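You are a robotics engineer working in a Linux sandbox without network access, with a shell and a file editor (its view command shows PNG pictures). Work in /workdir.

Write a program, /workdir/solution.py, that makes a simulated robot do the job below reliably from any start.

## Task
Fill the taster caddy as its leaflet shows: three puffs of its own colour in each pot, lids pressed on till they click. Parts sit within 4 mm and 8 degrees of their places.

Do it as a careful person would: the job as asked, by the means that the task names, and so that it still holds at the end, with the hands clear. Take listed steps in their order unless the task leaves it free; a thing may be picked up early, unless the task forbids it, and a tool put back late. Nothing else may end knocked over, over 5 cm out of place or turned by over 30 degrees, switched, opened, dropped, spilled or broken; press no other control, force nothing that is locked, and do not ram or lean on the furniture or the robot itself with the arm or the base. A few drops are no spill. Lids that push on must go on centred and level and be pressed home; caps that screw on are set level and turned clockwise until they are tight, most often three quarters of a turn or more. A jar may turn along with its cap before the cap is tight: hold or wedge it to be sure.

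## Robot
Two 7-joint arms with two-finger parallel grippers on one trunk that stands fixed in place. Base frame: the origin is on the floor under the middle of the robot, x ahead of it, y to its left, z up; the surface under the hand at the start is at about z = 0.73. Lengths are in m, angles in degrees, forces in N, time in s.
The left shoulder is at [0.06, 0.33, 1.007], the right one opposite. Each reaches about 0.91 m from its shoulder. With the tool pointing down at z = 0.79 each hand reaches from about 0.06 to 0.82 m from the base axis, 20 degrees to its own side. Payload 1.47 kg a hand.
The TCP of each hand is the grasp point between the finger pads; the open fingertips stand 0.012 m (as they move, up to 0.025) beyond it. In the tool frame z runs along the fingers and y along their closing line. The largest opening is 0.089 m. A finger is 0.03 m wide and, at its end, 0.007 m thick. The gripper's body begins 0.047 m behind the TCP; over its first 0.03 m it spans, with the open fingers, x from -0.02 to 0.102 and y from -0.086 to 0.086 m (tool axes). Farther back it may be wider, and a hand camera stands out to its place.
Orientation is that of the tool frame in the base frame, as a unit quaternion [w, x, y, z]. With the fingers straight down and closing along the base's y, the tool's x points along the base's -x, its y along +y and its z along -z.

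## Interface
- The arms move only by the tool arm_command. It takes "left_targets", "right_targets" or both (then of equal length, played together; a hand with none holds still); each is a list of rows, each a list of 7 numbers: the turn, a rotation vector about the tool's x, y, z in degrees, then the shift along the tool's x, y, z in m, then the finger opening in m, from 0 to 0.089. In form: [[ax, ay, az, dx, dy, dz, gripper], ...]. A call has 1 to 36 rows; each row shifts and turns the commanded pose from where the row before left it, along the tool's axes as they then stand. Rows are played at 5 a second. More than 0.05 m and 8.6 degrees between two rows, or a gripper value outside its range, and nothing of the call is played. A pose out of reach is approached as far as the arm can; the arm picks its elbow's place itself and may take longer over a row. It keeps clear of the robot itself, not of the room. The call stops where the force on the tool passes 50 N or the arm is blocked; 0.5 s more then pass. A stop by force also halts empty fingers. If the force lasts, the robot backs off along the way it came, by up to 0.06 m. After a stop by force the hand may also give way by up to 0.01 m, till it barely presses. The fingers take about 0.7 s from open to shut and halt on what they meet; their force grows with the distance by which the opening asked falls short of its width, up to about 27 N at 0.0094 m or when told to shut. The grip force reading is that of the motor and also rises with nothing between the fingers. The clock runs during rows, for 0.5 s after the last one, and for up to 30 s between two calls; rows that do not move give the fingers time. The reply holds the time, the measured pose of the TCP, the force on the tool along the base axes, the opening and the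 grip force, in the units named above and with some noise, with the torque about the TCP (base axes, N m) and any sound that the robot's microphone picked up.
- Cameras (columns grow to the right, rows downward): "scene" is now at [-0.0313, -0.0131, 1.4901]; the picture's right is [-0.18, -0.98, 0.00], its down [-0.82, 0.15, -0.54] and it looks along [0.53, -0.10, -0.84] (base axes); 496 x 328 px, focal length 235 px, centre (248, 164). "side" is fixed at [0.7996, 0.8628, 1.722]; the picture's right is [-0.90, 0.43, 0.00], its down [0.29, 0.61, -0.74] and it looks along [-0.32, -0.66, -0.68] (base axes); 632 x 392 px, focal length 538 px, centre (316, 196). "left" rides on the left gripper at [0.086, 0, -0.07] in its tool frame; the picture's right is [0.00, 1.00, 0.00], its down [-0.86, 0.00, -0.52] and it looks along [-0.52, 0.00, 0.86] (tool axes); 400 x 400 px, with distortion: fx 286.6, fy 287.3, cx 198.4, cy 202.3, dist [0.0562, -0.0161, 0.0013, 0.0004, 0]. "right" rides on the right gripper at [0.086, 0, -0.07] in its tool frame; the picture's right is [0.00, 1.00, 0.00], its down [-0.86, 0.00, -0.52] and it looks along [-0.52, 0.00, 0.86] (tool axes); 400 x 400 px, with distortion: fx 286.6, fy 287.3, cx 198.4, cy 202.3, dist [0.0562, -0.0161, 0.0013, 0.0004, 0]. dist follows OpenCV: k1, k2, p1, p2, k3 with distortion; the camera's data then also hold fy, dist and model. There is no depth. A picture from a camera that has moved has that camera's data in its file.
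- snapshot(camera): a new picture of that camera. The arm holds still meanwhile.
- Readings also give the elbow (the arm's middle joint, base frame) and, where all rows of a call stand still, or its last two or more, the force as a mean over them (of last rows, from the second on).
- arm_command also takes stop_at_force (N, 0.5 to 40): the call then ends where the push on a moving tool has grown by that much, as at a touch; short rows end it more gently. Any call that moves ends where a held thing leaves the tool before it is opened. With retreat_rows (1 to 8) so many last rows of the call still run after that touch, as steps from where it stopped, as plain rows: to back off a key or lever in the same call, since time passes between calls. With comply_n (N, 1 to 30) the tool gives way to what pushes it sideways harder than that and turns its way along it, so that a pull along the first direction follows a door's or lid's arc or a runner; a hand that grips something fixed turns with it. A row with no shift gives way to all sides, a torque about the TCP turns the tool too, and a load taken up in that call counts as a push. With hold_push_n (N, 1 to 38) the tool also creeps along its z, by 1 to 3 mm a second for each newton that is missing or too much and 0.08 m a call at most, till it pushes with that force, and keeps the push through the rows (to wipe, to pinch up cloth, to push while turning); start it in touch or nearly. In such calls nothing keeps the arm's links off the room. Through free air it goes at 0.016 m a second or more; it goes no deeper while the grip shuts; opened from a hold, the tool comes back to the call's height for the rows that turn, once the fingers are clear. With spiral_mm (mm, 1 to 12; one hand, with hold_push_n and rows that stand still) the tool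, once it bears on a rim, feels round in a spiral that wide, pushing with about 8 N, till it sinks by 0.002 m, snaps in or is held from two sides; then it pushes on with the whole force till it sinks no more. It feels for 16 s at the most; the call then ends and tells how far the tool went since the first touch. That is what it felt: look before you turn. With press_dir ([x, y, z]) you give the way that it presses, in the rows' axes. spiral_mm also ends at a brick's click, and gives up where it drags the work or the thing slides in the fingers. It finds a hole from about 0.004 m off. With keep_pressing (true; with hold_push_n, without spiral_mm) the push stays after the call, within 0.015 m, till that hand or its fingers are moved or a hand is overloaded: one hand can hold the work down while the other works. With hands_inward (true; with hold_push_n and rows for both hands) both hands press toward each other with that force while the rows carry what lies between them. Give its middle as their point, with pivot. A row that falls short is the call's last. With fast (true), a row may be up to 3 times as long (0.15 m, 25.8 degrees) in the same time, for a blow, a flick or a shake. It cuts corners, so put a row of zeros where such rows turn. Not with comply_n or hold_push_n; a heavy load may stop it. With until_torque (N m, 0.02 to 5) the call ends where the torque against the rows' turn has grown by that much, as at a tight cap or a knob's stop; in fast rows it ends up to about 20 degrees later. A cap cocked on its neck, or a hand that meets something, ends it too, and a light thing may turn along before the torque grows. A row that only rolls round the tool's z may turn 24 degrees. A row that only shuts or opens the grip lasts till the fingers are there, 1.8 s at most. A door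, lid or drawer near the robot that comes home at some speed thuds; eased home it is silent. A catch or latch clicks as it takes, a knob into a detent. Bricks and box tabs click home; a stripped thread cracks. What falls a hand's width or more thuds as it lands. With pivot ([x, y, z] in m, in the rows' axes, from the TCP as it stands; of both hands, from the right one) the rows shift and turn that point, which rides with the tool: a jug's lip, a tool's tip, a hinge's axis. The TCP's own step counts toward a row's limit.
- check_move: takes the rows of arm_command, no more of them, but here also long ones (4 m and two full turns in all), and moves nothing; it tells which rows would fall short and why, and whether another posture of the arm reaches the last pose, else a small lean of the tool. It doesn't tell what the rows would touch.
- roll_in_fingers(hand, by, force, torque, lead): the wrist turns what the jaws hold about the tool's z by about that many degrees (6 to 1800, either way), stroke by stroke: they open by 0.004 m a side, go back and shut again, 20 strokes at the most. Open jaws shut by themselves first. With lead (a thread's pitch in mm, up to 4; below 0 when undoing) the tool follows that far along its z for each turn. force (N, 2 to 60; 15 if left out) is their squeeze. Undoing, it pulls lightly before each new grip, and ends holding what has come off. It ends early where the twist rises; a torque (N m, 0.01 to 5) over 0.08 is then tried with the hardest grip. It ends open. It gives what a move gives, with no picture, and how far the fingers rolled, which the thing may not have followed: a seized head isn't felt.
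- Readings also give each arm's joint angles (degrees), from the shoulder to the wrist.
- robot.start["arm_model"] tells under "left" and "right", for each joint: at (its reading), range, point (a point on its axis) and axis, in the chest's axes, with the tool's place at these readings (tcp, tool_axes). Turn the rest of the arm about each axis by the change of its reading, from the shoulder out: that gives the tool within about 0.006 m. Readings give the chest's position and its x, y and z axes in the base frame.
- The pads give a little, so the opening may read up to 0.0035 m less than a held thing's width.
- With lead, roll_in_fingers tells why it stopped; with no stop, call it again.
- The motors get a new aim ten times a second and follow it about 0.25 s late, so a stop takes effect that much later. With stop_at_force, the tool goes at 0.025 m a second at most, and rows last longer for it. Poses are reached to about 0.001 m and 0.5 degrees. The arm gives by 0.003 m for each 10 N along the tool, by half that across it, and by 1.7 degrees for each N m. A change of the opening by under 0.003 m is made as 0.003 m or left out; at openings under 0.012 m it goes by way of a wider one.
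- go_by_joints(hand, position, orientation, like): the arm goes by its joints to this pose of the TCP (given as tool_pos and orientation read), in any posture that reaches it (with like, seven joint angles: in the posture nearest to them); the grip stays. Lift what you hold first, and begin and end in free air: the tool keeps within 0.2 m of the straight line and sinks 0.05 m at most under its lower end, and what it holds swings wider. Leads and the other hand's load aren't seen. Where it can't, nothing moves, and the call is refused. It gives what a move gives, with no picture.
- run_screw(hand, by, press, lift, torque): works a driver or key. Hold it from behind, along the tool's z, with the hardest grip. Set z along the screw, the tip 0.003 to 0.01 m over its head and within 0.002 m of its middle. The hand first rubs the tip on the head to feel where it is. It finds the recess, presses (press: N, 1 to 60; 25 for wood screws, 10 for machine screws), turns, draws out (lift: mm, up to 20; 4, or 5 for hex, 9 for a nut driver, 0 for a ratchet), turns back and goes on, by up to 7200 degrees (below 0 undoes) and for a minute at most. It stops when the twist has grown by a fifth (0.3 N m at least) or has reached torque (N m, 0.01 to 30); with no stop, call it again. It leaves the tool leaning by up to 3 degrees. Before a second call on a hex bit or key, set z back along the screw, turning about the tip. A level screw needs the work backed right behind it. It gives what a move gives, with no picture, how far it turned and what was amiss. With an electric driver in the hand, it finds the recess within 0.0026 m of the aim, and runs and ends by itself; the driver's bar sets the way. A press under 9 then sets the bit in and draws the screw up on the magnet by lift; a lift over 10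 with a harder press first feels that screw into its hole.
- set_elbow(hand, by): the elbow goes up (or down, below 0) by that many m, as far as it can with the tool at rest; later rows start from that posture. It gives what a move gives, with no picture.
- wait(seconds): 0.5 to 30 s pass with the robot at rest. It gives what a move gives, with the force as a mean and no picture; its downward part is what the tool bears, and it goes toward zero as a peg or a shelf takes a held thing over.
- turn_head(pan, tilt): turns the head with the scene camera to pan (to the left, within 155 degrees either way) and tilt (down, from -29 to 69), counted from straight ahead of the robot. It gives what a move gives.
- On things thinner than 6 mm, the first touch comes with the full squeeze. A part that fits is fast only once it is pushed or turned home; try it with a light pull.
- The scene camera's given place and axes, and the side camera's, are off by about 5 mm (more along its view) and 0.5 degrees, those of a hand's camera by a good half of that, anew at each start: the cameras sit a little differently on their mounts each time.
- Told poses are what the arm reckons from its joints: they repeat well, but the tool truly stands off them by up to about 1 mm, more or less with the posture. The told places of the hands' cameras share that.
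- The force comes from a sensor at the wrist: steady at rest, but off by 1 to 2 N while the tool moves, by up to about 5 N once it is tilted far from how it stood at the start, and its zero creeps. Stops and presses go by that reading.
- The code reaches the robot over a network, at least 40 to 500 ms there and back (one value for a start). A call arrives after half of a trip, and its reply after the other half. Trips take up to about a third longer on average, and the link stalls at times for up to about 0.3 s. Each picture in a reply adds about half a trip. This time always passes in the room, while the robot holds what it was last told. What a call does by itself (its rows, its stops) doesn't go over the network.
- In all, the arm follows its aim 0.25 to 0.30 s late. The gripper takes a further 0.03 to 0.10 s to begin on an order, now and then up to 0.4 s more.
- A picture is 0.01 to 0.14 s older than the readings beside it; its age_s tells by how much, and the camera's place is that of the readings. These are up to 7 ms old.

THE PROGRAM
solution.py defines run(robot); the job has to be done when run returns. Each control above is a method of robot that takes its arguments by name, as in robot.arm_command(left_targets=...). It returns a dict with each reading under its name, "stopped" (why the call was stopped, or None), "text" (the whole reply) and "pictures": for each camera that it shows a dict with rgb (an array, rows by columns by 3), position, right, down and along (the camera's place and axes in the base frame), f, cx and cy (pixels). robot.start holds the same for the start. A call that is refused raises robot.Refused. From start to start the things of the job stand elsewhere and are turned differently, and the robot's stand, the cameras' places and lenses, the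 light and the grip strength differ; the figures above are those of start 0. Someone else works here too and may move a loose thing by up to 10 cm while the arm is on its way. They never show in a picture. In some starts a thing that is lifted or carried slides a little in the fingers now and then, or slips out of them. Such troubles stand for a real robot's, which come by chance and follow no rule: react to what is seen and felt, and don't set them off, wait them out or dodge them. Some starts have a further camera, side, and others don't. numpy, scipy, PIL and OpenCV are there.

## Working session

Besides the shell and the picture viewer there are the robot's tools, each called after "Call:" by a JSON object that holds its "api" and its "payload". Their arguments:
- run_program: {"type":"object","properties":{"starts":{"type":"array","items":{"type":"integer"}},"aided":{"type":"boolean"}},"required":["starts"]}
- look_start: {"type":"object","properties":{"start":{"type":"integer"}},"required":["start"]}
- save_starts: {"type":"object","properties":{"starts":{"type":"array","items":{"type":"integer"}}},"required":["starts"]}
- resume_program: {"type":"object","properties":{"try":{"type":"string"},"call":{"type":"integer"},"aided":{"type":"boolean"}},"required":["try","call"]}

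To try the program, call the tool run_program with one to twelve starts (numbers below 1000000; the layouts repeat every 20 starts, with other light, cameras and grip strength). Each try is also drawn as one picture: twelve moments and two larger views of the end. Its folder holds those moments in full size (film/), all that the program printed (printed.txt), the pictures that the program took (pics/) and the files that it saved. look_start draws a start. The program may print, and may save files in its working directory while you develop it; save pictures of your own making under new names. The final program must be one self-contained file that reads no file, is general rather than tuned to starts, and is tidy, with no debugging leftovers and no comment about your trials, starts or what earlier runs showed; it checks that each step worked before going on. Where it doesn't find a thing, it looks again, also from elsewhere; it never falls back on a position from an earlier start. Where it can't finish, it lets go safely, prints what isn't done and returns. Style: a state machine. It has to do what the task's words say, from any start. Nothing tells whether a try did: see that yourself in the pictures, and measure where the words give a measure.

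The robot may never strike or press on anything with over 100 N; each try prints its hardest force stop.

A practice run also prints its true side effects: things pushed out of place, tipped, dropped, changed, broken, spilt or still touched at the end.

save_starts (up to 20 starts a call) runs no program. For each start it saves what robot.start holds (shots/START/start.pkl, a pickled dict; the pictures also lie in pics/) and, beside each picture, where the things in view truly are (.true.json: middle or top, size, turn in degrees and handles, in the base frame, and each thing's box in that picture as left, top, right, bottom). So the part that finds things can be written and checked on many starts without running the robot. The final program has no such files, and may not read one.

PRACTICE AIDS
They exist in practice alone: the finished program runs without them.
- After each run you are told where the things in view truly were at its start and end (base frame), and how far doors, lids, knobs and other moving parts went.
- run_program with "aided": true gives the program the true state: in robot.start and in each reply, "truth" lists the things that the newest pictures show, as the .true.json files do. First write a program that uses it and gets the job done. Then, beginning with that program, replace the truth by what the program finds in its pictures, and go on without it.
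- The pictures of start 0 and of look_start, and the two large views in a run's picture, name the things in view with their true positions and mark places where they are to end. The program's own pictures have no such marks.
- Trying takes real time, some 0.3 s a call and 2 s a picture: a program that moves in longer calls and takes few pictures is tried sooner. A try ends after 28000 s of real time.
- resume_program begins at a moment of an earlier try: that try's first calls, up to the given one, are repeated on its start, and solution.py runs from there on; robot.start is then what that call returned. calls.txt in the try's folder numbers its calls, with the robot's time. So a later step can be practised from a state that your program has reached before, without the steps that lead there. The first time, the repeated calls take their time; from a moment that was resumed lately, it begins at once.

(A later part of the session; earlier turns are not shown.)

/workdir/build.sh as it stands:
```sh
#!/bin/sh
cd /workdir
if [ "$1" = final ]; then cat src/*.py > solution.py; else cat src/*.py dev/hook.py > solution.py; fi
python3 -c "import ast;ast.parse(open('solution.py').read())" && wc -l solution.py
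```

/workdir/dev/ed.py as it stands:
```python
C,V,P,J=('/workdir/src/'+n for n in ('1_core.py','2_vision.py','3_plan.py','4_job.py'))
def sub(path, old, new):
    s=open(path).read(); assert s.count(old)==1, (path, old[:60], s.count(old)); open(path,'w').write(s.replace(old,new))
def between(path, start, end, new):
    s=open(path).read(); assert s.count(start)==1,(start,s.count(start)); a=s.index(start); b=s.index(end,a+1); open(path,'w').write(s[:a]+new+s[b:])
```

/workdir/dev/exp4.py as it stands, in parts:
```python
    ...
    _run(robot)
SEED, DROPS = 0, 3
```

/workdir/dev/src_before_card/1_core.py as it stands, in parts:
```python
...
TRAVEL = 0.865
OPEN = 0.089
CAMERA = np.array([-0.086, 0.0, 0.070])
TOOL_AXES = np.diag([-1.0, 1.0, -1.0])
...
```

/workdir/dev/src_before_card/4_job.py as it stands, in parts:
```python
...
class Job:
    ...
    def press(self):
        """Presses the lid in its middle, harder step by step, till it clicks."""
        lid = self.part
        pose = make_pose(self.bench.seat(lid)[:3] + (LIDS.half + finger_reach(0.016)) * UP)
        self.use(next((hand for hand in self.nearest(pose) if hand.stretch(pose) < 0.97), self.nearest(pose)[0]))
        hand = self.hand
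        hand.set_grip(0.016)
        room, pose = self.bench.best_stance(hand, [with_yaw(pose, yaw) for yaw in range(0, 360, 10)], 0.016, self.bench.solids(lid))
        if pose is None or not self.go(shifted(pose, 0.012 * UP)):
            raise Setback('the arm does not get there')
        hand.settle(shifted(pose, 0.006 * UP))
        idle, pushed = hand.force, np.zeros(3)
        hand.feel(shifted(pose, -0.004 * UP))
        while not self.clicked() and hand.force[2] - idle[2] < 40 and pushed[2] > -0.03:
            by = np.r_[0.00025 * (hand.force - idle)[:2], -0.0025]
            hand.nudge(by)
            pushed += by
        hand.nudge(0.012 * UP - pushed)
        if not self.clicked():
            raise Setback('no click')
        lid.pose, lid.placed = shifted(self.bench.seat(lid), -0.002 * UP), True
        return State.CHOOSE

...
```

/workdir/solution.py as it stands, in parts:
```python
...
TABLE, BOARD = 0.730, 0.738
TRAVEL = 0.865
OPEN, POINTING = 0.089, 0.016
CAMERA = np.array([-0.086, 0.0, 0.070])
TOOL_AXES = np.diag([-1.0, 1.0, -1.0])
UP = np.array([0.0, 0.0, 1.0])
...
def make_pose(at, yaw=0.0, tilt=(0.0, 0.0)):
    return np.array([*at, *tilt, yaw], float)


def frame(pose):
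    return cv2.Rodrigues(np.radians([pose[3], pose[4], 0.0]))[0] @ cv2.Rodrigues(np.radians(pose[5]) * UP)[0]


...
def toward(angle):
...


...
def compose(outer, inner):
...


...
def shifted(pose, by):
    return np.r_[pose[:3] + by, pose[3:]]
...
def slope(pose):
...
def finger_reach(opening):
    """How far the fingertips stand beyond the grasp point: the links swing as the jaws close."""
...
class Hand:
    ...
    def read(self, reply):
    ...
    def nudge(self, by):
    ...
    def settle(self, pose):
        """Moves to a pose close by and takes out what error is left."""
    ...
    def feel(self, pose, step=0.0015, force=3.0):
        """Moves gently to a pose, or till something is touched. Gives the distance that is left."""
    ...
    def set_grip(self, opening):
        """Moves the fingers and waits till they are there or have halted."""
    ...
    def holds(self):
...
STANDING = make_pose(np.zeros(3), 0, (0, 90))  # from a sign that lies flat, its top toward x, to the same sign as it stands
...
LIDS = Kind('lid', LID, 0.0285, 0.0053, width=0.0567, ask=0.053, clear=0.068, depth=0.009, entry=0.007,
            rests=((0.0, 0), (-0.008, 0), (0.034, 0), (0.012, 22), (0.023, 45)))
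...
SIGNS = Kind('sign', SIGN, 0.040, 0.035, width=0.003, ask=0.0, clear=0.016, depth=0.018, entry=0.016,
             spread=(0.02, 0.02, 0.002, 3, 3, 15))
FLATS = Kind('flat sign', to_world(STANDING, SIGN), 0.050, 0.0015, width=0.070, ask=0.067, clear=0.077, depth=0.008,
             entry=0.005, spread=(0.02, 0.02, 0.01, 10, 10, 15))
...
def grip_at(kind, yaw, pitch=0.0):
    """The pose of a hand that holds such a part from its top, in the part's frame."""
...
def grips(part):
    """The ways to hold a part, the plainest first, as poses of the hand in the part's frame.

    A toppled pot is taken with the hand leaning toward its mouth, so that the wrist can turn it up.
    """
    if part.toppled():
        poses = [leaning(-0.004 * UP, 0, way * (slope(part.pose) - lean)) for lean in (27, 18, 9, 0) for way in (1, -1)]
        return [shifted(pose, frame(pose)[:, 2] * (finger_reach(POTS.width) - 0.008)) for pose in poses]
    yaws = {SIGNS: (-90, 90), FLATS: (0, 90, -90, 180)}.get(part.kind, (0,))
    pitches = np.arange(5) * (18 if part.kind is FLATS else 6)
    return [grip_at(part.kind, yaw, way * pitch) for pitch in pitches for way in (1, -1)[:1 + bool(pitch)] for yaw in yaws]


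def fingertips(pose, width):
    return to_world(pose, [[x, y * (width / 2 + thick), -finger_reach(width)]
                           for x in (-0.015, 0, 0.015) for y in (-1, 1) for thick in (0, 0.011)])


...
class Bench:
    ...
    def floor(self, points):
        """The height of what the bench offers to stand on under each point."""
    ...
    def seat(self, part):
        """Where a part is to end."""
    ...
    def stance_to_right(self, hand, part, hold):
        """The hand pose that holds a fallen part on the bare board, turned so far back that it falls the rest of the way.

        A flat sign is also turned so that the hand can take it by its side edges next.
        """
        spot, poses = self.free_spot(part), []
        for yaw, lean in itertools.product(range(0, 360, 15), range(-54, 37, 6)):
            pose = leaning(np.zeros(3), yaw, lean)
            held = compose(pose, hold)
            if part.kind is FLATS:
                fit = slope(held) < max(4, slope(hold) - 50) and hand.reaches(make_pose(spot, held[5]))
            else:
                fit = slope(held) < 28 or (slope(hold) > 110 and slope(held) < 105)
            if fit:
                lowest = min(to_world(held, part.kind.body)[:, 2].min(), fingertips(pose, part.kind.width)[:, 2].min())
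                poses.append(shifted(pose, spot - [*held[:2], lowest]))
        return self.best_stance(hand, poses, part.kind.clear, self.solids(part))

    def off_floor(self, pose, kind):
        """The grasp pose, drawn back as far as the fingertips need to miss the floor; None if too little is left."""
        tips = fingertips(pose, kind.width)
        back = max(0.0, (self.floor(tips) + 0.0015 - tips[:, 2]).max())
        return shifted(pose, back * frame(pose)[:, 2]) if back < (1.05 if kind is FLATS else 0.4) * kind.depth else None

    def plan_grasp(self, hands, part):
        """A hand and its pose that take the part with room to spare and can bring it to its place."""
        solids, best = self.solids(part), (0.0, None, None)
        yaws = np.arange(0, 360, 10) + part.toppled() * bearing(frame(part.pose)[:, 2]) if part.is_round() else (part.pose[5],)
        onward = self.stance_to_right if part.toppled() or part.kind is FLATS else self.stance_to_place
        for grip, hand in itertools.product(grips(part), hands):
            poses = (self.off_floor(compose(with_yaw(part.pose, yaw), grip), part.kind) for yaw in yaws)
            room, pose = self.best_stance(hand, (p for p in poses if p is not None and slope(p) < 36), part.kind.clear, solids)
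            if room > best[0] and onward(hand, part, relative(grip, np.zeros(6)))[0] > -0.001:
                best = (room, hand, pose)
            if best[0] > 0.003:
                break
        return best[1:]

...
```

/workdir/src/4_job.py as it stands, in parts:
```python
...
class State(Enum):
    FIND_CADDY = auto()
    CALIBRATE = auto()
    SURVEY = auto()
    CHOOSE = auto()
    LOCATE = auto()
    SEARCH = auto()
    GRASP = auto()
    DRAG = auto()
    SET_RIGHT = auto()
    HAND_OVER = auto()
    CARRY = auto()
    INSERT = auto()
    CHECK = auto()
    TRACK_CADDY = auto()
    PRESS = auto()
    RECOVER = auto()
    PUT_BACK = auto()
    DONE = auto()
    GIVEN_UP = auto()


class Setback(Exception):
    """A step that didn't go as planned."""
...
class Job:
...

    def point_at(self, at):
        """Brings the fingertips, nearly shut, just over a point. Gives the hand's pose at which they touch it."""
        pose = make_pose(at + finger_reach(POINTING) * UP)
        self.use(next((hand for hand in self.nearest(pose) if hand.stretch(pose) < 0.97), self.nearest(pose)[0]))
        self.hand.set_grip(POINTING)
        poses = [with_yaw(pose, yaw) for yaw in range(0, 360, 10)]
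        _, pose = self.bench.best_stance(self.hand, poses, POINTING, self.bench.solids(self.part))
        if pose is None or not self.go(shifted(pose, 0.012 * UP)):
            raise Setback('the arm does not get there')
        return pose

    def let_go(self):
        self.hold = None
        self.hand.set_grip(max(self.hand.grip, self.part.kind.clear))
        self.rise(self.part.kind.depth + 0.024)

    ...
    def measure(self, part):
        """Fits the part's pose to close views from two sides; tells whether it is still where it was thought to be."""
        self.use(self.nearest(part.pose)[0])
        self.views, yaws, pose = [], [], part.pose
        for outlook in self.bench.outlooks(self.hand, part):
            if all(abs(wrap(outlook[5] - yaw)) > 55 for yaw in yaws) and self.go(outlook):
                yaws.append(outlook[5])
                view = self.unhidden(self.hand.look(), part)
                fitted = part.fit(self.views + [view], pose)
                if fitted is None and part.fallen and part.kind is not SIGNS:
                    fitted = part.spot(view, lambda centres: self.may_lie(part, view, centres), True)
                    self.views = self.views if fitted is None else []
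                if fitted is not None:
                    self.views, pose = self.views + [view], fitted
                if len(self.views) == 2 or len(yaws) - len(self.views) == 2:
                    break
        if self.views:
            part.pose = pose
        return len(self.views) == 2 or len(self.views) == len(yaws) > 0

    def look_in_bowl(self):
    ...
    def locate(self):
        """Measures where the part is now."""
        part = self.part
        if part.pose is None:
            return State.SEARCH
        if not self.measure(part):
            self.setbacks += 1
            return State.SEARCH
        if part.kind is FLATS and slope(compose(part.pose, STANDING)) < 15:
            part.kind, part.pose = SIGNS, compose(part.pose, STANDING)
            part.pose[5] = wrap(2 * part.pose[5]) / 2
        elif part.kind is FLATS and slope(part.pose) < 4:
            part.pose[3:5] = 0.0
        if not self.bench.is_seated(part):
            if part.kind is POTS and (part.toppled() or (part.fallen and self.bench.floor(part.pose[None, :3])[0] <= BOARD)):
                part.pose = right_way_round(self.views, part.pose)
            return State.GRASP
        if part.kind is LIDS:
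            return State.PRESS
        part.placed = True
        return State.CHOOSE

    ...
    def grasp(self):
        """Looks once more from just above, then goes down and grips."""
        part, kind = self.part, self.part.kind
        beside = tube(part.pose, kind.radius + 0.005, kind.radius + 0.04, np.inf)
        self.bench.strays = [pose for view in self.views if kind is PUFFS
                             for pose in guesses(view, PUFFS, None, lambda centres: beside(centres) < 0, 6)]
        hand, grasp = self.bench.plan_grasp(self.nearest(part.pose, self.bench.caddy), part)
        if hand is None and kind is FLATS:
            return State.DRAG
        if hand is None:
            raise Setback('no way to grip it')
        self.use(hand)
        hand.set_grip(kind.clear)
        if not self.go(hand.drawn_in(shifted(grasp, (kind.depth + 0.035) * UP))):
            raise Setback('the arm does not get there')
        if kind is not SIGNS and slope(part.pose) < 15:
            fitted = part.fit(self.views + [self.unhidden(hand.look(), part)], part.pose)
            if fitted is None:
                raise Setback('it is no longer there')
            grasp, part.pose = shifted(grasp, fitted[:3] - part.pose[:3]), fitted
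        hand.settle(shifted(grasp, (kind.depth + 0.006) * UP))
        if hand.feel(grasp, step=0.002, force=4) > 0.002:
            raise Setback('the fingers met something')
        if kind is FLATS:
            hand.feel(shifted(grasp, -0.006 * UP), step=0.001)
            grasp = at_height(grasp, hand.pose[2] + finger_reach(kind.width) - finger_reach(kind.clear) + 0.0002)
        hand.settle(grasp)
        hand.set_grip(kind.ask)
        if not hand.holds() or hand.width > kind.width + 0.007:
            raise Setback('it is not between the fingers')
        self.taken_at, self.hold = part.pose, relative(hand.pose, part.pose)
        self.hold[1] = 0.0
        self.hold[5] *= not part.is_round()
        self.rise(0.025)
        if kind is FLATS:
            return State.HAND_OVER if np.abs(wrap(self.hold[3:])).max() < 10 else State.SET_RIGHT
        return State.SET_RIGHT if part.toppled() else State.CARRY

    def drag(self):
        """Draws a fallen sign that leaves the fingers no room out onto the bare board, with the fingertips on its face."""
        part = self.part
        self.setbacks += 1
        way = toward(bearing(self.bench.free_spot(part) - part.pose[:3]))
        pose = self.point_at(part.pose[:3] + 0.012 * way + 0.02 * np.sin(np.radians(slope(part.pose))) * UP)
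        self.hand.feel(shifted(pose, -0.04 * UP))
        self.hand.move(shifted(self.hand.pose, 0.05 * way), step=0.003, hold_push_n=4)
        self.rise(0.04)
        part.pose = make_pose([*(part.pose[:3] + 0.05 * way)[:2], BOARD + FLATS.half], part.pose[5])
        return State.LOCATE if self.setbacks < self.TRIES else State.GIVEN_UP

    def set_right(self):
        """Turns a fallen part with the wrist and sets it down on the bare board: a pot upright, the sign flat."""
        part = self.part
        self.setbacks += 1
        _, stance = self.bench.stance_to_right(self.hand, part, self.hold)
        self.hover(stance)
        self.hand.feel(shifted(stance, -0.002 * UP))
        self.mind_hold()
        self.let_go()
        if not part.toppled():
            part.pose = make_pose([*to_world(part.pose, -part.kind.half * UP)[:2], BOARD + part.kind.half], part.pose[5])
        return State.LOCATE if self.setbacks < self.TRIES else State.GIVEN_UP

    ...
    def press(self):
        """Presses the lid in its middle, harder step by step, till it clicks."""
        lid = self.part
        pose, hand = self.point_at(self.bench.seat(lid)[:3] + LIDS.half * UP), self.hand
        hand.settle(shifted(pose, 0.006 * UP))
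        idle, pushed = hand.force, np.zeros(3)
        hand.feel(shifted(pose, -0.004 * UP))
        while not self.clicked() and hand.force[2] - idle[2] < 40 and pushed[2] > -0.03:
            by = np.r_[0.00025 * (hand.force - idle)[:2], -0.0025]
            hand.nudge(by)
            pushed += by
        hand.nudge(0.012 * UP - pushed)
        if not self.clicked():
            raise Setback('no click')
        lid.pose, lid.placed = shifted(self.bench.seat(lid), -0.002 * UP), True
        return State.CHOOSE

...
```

```bash
cd /workdir; for r in "42 460 466" "42 519 526" "13 433 440" "16 402 408" "47 644 649"; do set -- $r; echo == $1; awk -v a=$2 -v b=$3 '$1>=a && $1<=b' runs/029_start$1/joints.txt | sed -E 's/\] \[[^]]*\]/]/'; done; sed -n '/^\[41[2-9]/,/^\[440/p' runs/029_start13/log.txt | cut -c1-130;  sed -n '/^\[38[0-9]/,/^\[408/p' runs/029_start16/log.txt | cut -c1-130 | tail -8; ls runs/029_*/shots.pkl
```

```text
== 42
460 a right [0.6373, -0.1192, 0.7877] 0.0767 0.0 [-0.2, -0.3, 0.2]
461 a right [0.6353, -0.1196, 0.7735] 0.0767 0.1 [-0.2, -0.2, 0.3]
462 a right [0.637, -0.1197, 0.7692] 0.0767 0.2 [-0.3, -0.2, 0.6]
463 a right [0.636, -0.1197, 0.7715] 0.0767 0.1 [-0.3, -0.4, 0.0]
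464 a right [0.6361, -0.1196, 0.7716] 0.0767 0.1 [-0.3, -0.2, 0.2]
465 a right [0.6364, -0.1198, 0.771] 0.0672 0.1 [-0.1, -0.2, 0.3]
466 a right [0.6364, -0.1198, 0.771] 0.0773 0.2 [-0.1, -0.5, 0.2]
== 42
519 a right [0.6411, -0.117, 0.7735] 0.0773 0.0 [-0.3, -0.5, 0.1]
520 a right [0.6412, -0.1172, 0.7695] 0.0776 0.4 [-1.0, -0.3, 2.4]
521 a right [0.6409, -0.1176, 0.7698] 0.0773 0.0 [-0.3, -0.4, 0.2]
522 a right [0.642, -0.1174, 0.7724] 0.0773 0.1 [-0.4, -0.4, -0.1]
523 a right [0.6408, -0.1168, 0.7726] 0.0773 0.0 [-0.3, -0.4, 0.1]
524 a right [0.6409, -0.117, 0.7716] 0.0773 0.1 [-0.1, -0.5, 0.2]
525 a right [0.6408, -0.117, 0.7716] 0.0672 0.1 [-0.2, -0.4, 0.0]
526 a right [0.6408, -0.1171, 0.7716] 0.0773 0.0 [-0.3, -0.5, 0.1]
== 13
433 a right [0.4156, -0.2407, 0.7546] 0.0772 0.0 [0.0, 0.4, 0.7]
434 a right [0.4153, -0.2399, 0.7566] 0.0772 0.1 [0.4, 0.4, 0.1]
435 a right [0.4154, -0.2399, 0.7566] 0.0772 0.1 [0.5, 0.5, 0.2]
436 a right [0.4165, -0.2407, 0.7564] 0.0772 0.1 [0.3, 0.5, 0.1]
437 a right [0.4152, -0.2395, 0.7576] 0.0772 0.0 [-0.2, 0.5, 0.1]
438 a right [0.416, -0.2393, 0.7599] 0.0693 0.0 [0.4, 0.6, 0.1]
439 a right [0.4159, -0.2399, 0.7601] 0.0673 0.3 [1.4, 0.4, 1.7]
440 a right [0.4158, -0.2399, 0.76] 0.0772 0.1 [0.3, 0.6, 0.1]
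== 16
402 a right [0.5732, -0.1037, 0.755] 0.0764 0.1 [-0.9, 0.2, 0.8]
403 a right [0.5726, -0.1047, 0.757] 0.0764 0.1 [-0.2, -0.2, 0.5]
404 a right [0.5721, -0.1033, 0.7566] 0.0764 0.0 [-0.3, 0.0, 0.3]
405 a right [0.5722, -0.1034, 0.7576] 0.0764 0.1 [-0.8, -0.2, 0.2]
406 a right [0.5732, -0.1047, 0.7577] 0.0764 0.0 [-0.5, -0.1, 0.4]
407 a right [0.5737, -0.1036, 0.7601] 0.0667 0.4 [-1.3, 0.4, 4.1]
408 a right [0.5728, -0.1047, 0.7571] 0.0768 0.2 [-0.1, -0.2, 0.7]
== 47
644 a right [0.4162, -0.1413, 0.7583] 0.0773 0.1 [0.6, -0.4, 0.9]
645 a right [0.4156, -0.1416, 0.7545] 0.0773 0.1 [0.6, -0.1, 1.6]
646 a right [0.417, -0.1404, 0.757] 0.0773 0.1 [0.8, 0.2, 1.4]
647 a right [0.4162, -0.141, 0.7569] 0.0773 0.0 [0.8, -0.1, 1.3]
648 a right [0.4167, -0.1413, 0.7596] 0.0675 0.1 [0.2, -1.0, 2.9]
649 a right [0.4168, -0.1411, 0.7595] 0.0764 0.2 [0.9, -0.3, 1.3]
[412 499s] grasp the sign -> SET_RIGHT #71  right hand [  0.   0. -90.] w 0.0695 hold [  0.3   0.  -18.5] [  0.9  -0.3 270. ]
[415 505s]    feel [-0.1  0.2  1.7] f [0.9 0.5 0.2]
[417 508s] set_right the sign -> LOCATE #71 
[420 510s]    MOVED taster sign [0.47, -0.193, 0.739] -> [0.416, -0.24, 0.739] tilt 90
[423 513s] locate the sign -> GRASP #73 at [ 0.4157 -0.2402  0.7395] err [-0.3 -0.2  0.5] tilt 0/90
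[432 523s]    feel [-0.5  0.8  0.2] f [0.6 0.7 0. ]
[433 525s]    feel [-0.  -0.4  2.4] f [0.  0.4 0.7]
[438 530s]    stopped stopped in row 2 (right hand): the held thing left the tool; the comma w 0.0772
[439 531s] !! GRASP, the sign: it is not between the fingers
[441 534s] recover the sign -> LOCATE #74 
[447 539s] locate the sign -> GRASP #76 at [ 0.4151 -0.2388  0.7398] err [ 0.1 -0.8  0.8] tilt 0/90
[456 550s]    feel [-0.4 -0.4 -0.7] f [0.2 0.7 0. ]
[457 551s]    feel [-0.2 -0.2  2.5] f [0.1 0.9 1. ]
[462 556s]    stopped stopped in row 2 (right hand): the held thing left the tool; the comma w 0.0772
[462 556s] !! GRASP, the sign: it is not between the fingers
[464 559s] recover the sign -> LOCATE #77 
[467 561s]    MOVED taster sign [0.415, -0.238, 0.739] -> [0.418, -0.241, 0.739] tilt 90
[470 564s] locate the sign -> GRASP #79 at [ 0.4172 -0.2411  0.7396] err [-0.8 -0.1  0.6] tilt 0/90
[479 574s]    feel [-0.   0.7  0.3] f [0.5 0.8 0.2]
[480 576s]    feel [ 0.6 -0.6  2.3] f [0.6 0.8 0. ]
[487 583s] grasp the sign -> HAND_OVER #80  right hand [  -0.    0. -150.] w 0.07 hold [  0.2   0.  -17.4] [  0.1   0.6 360.1]
[490 588s]    inhand [-0.   0.1  0.9] [0.1 0.2]
[493 596s]    feel [-0.1 -0.6  0.2] f [-0.2  0.1 -0.4]
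[502 611s] hand_over the sign -> CARRY #81  left hand [-37. -26.  35.] w 0.0027 hold [  0.    0.  -41.7] [ -0.   0. -90.]
[503 611s]    check left hand would fall short: row 4 (row 4: the arm is stretched; short by 0.057 m and 0.0 degrees; no clear pos
[504 616s] DROPPED the sign 0.95
[504 616s] !! CARRY, the sign: it slipped out of the fingers
[506 618s] recover the sign -> CHECK #81 
[506 618s] check the sign -> LOCATE #81 at [ 0.4814 -0.0299  0.777 ] err [  38.4  -39.9 -131. ] tilt 0/45
[509 622s]    MOVED taster sign [0.443, 0.01, 0.908] -> [0.475, -0.052, 0.771] tilt 66
[512 627s] locate the sign -> SEARCH #83 at [ 0.4814 -0.0299  0.777 ] err [ 6.4 22.1  6. ] tilt 0/66
[516 633s] search the sign -> LOCATE #84 at [ 0.4724 -0.0568  0.7672] err [-2.6 -4.8 -3.8] tilt 24/66
[522 638s] locate the sign -> GRASP #86 at [ 0.4751 -0.052   0.7713] err [0.1 0.  0.3] tilt 22/66
[530 650s]    feel [-0.1  0.1  0.7] f [ 0.1 -0.1 -0.3]
[531 652s]    feel [0.3 0.  4.2] f [0.  0.3 1.2]
[538 659s] grasp the sign -> SET_RIGHT #86  left hand [  4.  22. 257.] w 0.0695 hold [ -0.2   0.  -13.8] [  0.2   0.2 -90.3]
[543 673s]    feel [ 0.4 -0.6  4. ] f [0.1 0.3 0.1]
[545 675s] set_right the sign -> LOCATE #86 
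[548 677s]    MOVED taster sign [0.475, -0.052, 0.771] -> [0.295, -0.061, 0.739] tilt 90
[551 680s] locate the sign -> GRASP #88 at [ 0.2955 -0.0614  0.7393] err [ 0.5 -0.4  0.3] tilt 0/90
[560 694s]    feel [-0.4  0.7  0.1] f [-0.4  0.1 -0.5]
[561 696s]    feel [ 0.3 -0.4  2.4] f [0.  0.2 0.5]
[568 703s] grasp the sign -> HAND_OVER #89  left hand [  0.   0. 255.] w 0.07 hold [ -0.1   0.  -17.7] [   0.2    0.4 -359.8]
[571 706s]    inhand [-0.4 -0.2  0.2] [0.3 0. ]
[574 714s]    feel [-0.5  0.1 -0.3] f [ 0.5  1.  -0.5]
[583 730s] hand_over the sign -> CARRY #90  right hand [ 37. -26. -35.] w 0.0027 hold [  0.    0.  -41.7] [-0.  0. 90.]
[586 738s] DROPPED the sign 0.95
[586 738s] !! CARRY, the sign: it slipped out of the fingers
[588 740s] recover the sign -> CHECK #90 
[588 740s] check the sign -> LOCATE #90 at [ 0.4814 -0.0299  0.777 ] err [  37.4  -20.9 -130. ] tilt 0/45
[591 744s]    MOVED taster sign [0.444, -0.009, 0.907] -> [0.491, -0.089, 0.777] tilt 1
[598 754s] locate the sign -> SEARCH #93 at [ 0.4841 -0.0316  0.7768] err [-6.9 57.4 -0.2] tilt 1/1
[605 760s] search the sign -> LOCATE #95 at [ 0.49   -0.0897  0.7769] err [-1.  -0.7 -0.1] tilt 90/1
[611 769s] locate the sign -> GRASP #97 at [ 0.4906 -0.0898  0.7771] err [-0.4 -0.8  0.1] tilt 1/1
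[616 779s]    feel [-0.9  0.4 -0.4] f [0.3 0.4 0. ]
[623 786s] grasp the sign -> CARRY #97  right hand [ -0.  -1. -90.] w 0.0027 hold [ -0.7   0.  -42.1] [ 0.1  0.4 90.1]
[626 788s] carry the sign -> INSERT #98 at [ 0.4816 -0.0299  0.8067] err [-0.4 -0.9 -0.3] tilt 0/0 right hand [ -0.  -0. -90.] w 0
[631 796s]    feel [-0.1  0.2  2. ] f [0.1 1.  2.2]
[633 799s] insert the sign -> CHECK #98 
[633 799s] check the sign -> LOCATE #98 at [ 0.4822 -0.0302  0.7769] err [  0.2  -1.2 -30.1] tilt 0/0
[639 808s] locate the sign -> CHOOSE #100 at [ 0.4812 -0.0298  0.7778] err [0.2 0.2 0.8] tilt 0/1
[640 812s] !! The caddy is filled.
[640 812s] end 100 pictures
[623 808s] hand_over the sign -> CARRY #91  left hand [-37. -26.  36.] w 0.0031 hold [  0.    0.  -41.7] [ -0.   0. -90.]
[626 812s] carry the sign -> INSERT #92 at [0.5808 0.1193 0.8058] err [-0.2  1.3  0.8] tilt 0/1 left hand [-0.  0. 90.] w 0.0027 h
[631 820s]    feel [-0.4 -0.5  2.8] f [-0.5 -0.4  0.3]
[633 823s] insert the sign -> CHECK #92 
[633 823s] check the sign -> LOCATE #92 at [0.5819 0.1199 0.7769] err [  0.9   1.9 -28.1] tilt 0/1
[639 832s] locate the sign -> CHOOSE #94 at [0.5818 0.1188 0.7769] err [-0.2 -0.2 -0.1] tilt 0/0
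[640 836s] !! The caddy is filled.
[640 836s] end 94 pictures
runs/029_start43/shots.pkl
runs/029_start49/shots.pkl
```

```bash
cd /workdir; cat > /tmp/e.py <<'EOF'
exec(open('dev/ed.py').read())
old=open('dev/src_before_drag/4_job.py').read()
sub(J, "    DRAG = auto()\n", "")
between(J, "    def point_at(self, at):", "    def let_go(self):", "")
between(J, "    def drag(self):", "    def set_right(self):", "")
sub(C, "OPEN, POINTING = 0.089, 0.016\n", "OPEN = 0.089\n")
a=old.index("        pose = make_pose(self.bench.seat(lid)[:3] + (LIDS.half + finger_reach(0.016)) * UP)"); b=old.index("        hand.settle(shifted(pose, 0.006 * UP))")
sub(J, "        pose, hand = self.point_at(self.bench.seat(lid)[:3] + LIDS.half * UP), self.hand\n", old[a:b].replace('room, pose', '_, pose'))
sub(J, """        if hand is None and kind is FLATS:
            return State.DRAG
""", "")
between(J, """        if kind is FLATS:
            hand.feel(shifted(grasp, -0.006 * UP), step=0.001)""", "        self.taken_at, self.hold = part.pose", """        if self.bench.lies_flat(part):
            hand.feel(shifted(grasp, -0.007 * UP), step=0.001)
            hand.nudge(-0.0007 * UP)
        else:
            hand.settle(grasp)
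        hand.set_grip(kind.ask)
        if not hand.holds() or hand.width > kind.width + 0.007:
            hand.refused += [grasp] * (self.setbacks % 2)
            raise Setback('it is not between the fingers')
""")
sub(J, "slope(compose(part.pose, STANDING)) < 15:", "slope(compose(part.pose, STANDING)) < 28:")
sub(J, "        elif part.kind is FLATS and slope(part.pose) < 4:\n", "        elif self.bench.lies_flat(part):\n")
sub(J, "        return len(self.views) == 2 or len(self.views) == len(yaws) > 0\n", "        return len(self.views) >= (1 if part.kind is FLATS or len(yaws) < 2 else 2)\n")
between(P, "    def off_floor(self, pose, kind):", "    def plan_grasp", '''    def lies_flat(self, part):
        """Whether this is a sign that lies flat on the bench, and has to be pinched with the fingertips bearing on that."""
        return part.kind is FLATS and slope(part.pose) < 4 and part.pose[2] < BOARD + 0.005

    def off_floor(self, pose, part):
        """The grasp pose, drawn back as far as the fingertips need to miss the floor; None if too little is left."""
        tips = fingertips(pose, part.kind.width)
        back = max(0.0, (self.floor(tips) + 0.0015 - tips[:, 2]).max())
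        spare = 0.009 if self.lies_flat(part) else 0.4 * part.kind.depth
        return shifted(pose, back * frame(pose)[:, 2]) if back < spare else None

''')
sub(P, "grip), part.kind) for yaw in yaws)", "grip), part) for yaw in yaws)")
between(P, "    yaws = {SIGNS: (-90, 90), FLATS: (0, 90, -90, 180)}", "\n\ndef fingertips", """    if part.kind is FLATS:
        return [shifted(grip_at(FLATS, yaw, pitch), along * toward(yaw)) for pitch in (0, 18, -18, 36, -36, 54, -54, 72, -72)
                for along in (0, -0.014, 0.014) for yaw in (0, 90, -90, 180)]
    yaws = (-90, 90) if part.kind is SIGNS else (0,)
    return [grip_at(part.kind, yaw, pitch) for pitch in (0, 6, -6, 12, -12, 18, -18, 24, -24) for yaw in yaws]
""")
EOF
python3 /tmp/e.py && ./build.sh && sed -i 's/SEED, DROPS = 0, 3/SEED, DROPS = 0, 2/' dev/exp4.py && cat dev/exp4.py >> solution.py; diff dev/src_before_drag/4_job.py src/4_job.py | head -150
```

```text
1734 solution.py
124a125,126
>         if stance is None:
>             raise Setback('no way to set it down')
143,150d144
<     def set_down(self, stance):
<         if stance is None:
<             raise Setback('no way to set it down')
<         self.hover(stance)
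<         if not self.lower(stance):
<             raise Setback('something is in the way')
<         self.let_go()
< 
257c251
<         return len(self.views) == 2 or len(self.views) == len(yaws) > 0
---
>         return len(self.views) >= (1 if part.kind is FLATS or len(yaws) < 2 else 2)
363c357
<         if part.kind is FLATS and slope(compose(part.pose, STANDING)) < 15:
---
>         if part.kind is FLATS and slope(compose(part.pose, STANDING)) < 28:
365a360,361
>         elif self.bench.lies_flat(part):
>             part.pose[3:5] = 0.0
415c411,415
<         hand.settle(grasp)
---
>         if self.bench.lies_flat(part):
>             hand.feel(shifted(grasp, -0.007 * UP), step=0.001)
>             hand.nudge(-0.0007 * UP)
>         else:
>             hand.settle(grasp)
417a418
>             hand.refused += [grasp] * (self.setbacks % 2)
431c432,436
<         self.set_down(self.bench.stance_to_right(self.hand, part, self.hold)[1])
---
>         _, stance = self.bench.stance_to_right(self.hand, part, self.hold)
>         self.hover(stance)
>         self.hand.feel(shifted(stance, -0.002 * UP))
>         self.mind_hold()
>         self.let_go()
439a445
>         seat, yaw = self.bench.seat(part), 90 * taker.outward
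443c449,450
<         grasp = taker.wound(compose(compose(part.pose, STANDING), grip_at(SIGNS, 90 * giver.outward)))
---
>         pitch = next((pitch for pitch in (0, -12, -24) if taker.stretch(compose(seat, grip_at(SIGNS, yaw, pitch))) < 0.97), -36)
>         grasp = taker.wound(compose(compose(part.pose, STANDING), grip_at(SIGNS, -yaw, pitch)))
457,458c464,465
<         self.hand, part.kind, self.hold = taker, SIGNS, relative(grip_at(SIGNS, 90 * taker.outward), np.zeros(6))
<         self.taken_at = self.bench.seat(part) if self.bench.holder is None else self.bench.holder
---
>         self.hand, part.kind, self.hold = taker, SIGNS, relative(grip_at(SIGNS, yaw, pitch), np.zeros(6))
>         self.taken_at = seat if self.bench.holder is None else self.bench.holder
525c532
<         room, pose = self.bench.best_stance(hand, [with_yaw(pose, yaw) for yaw in range(0, 360, 10)], 0.016, self.bench.solids(lid))
---
>         _, pose = self.bench.best_stance(hand, [with_yaw(pose, yaw) for yaw in range(0, 360, 10)], 0.016, self.bench.solids(lid))
560c567,571
<         self.set_down(self.bench.best_stance(hand, poses, part.kind.clear, self.bench.solids(part))[1])
---
>         _, stance = self.bench.best_stance(hand, poses, part.kind.clear, self.bench.solids(part))
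>         self.hover(stance)
>         if not self.lower(stance):
>             raise Setback('something is in the way')
>         self.let_go()
```

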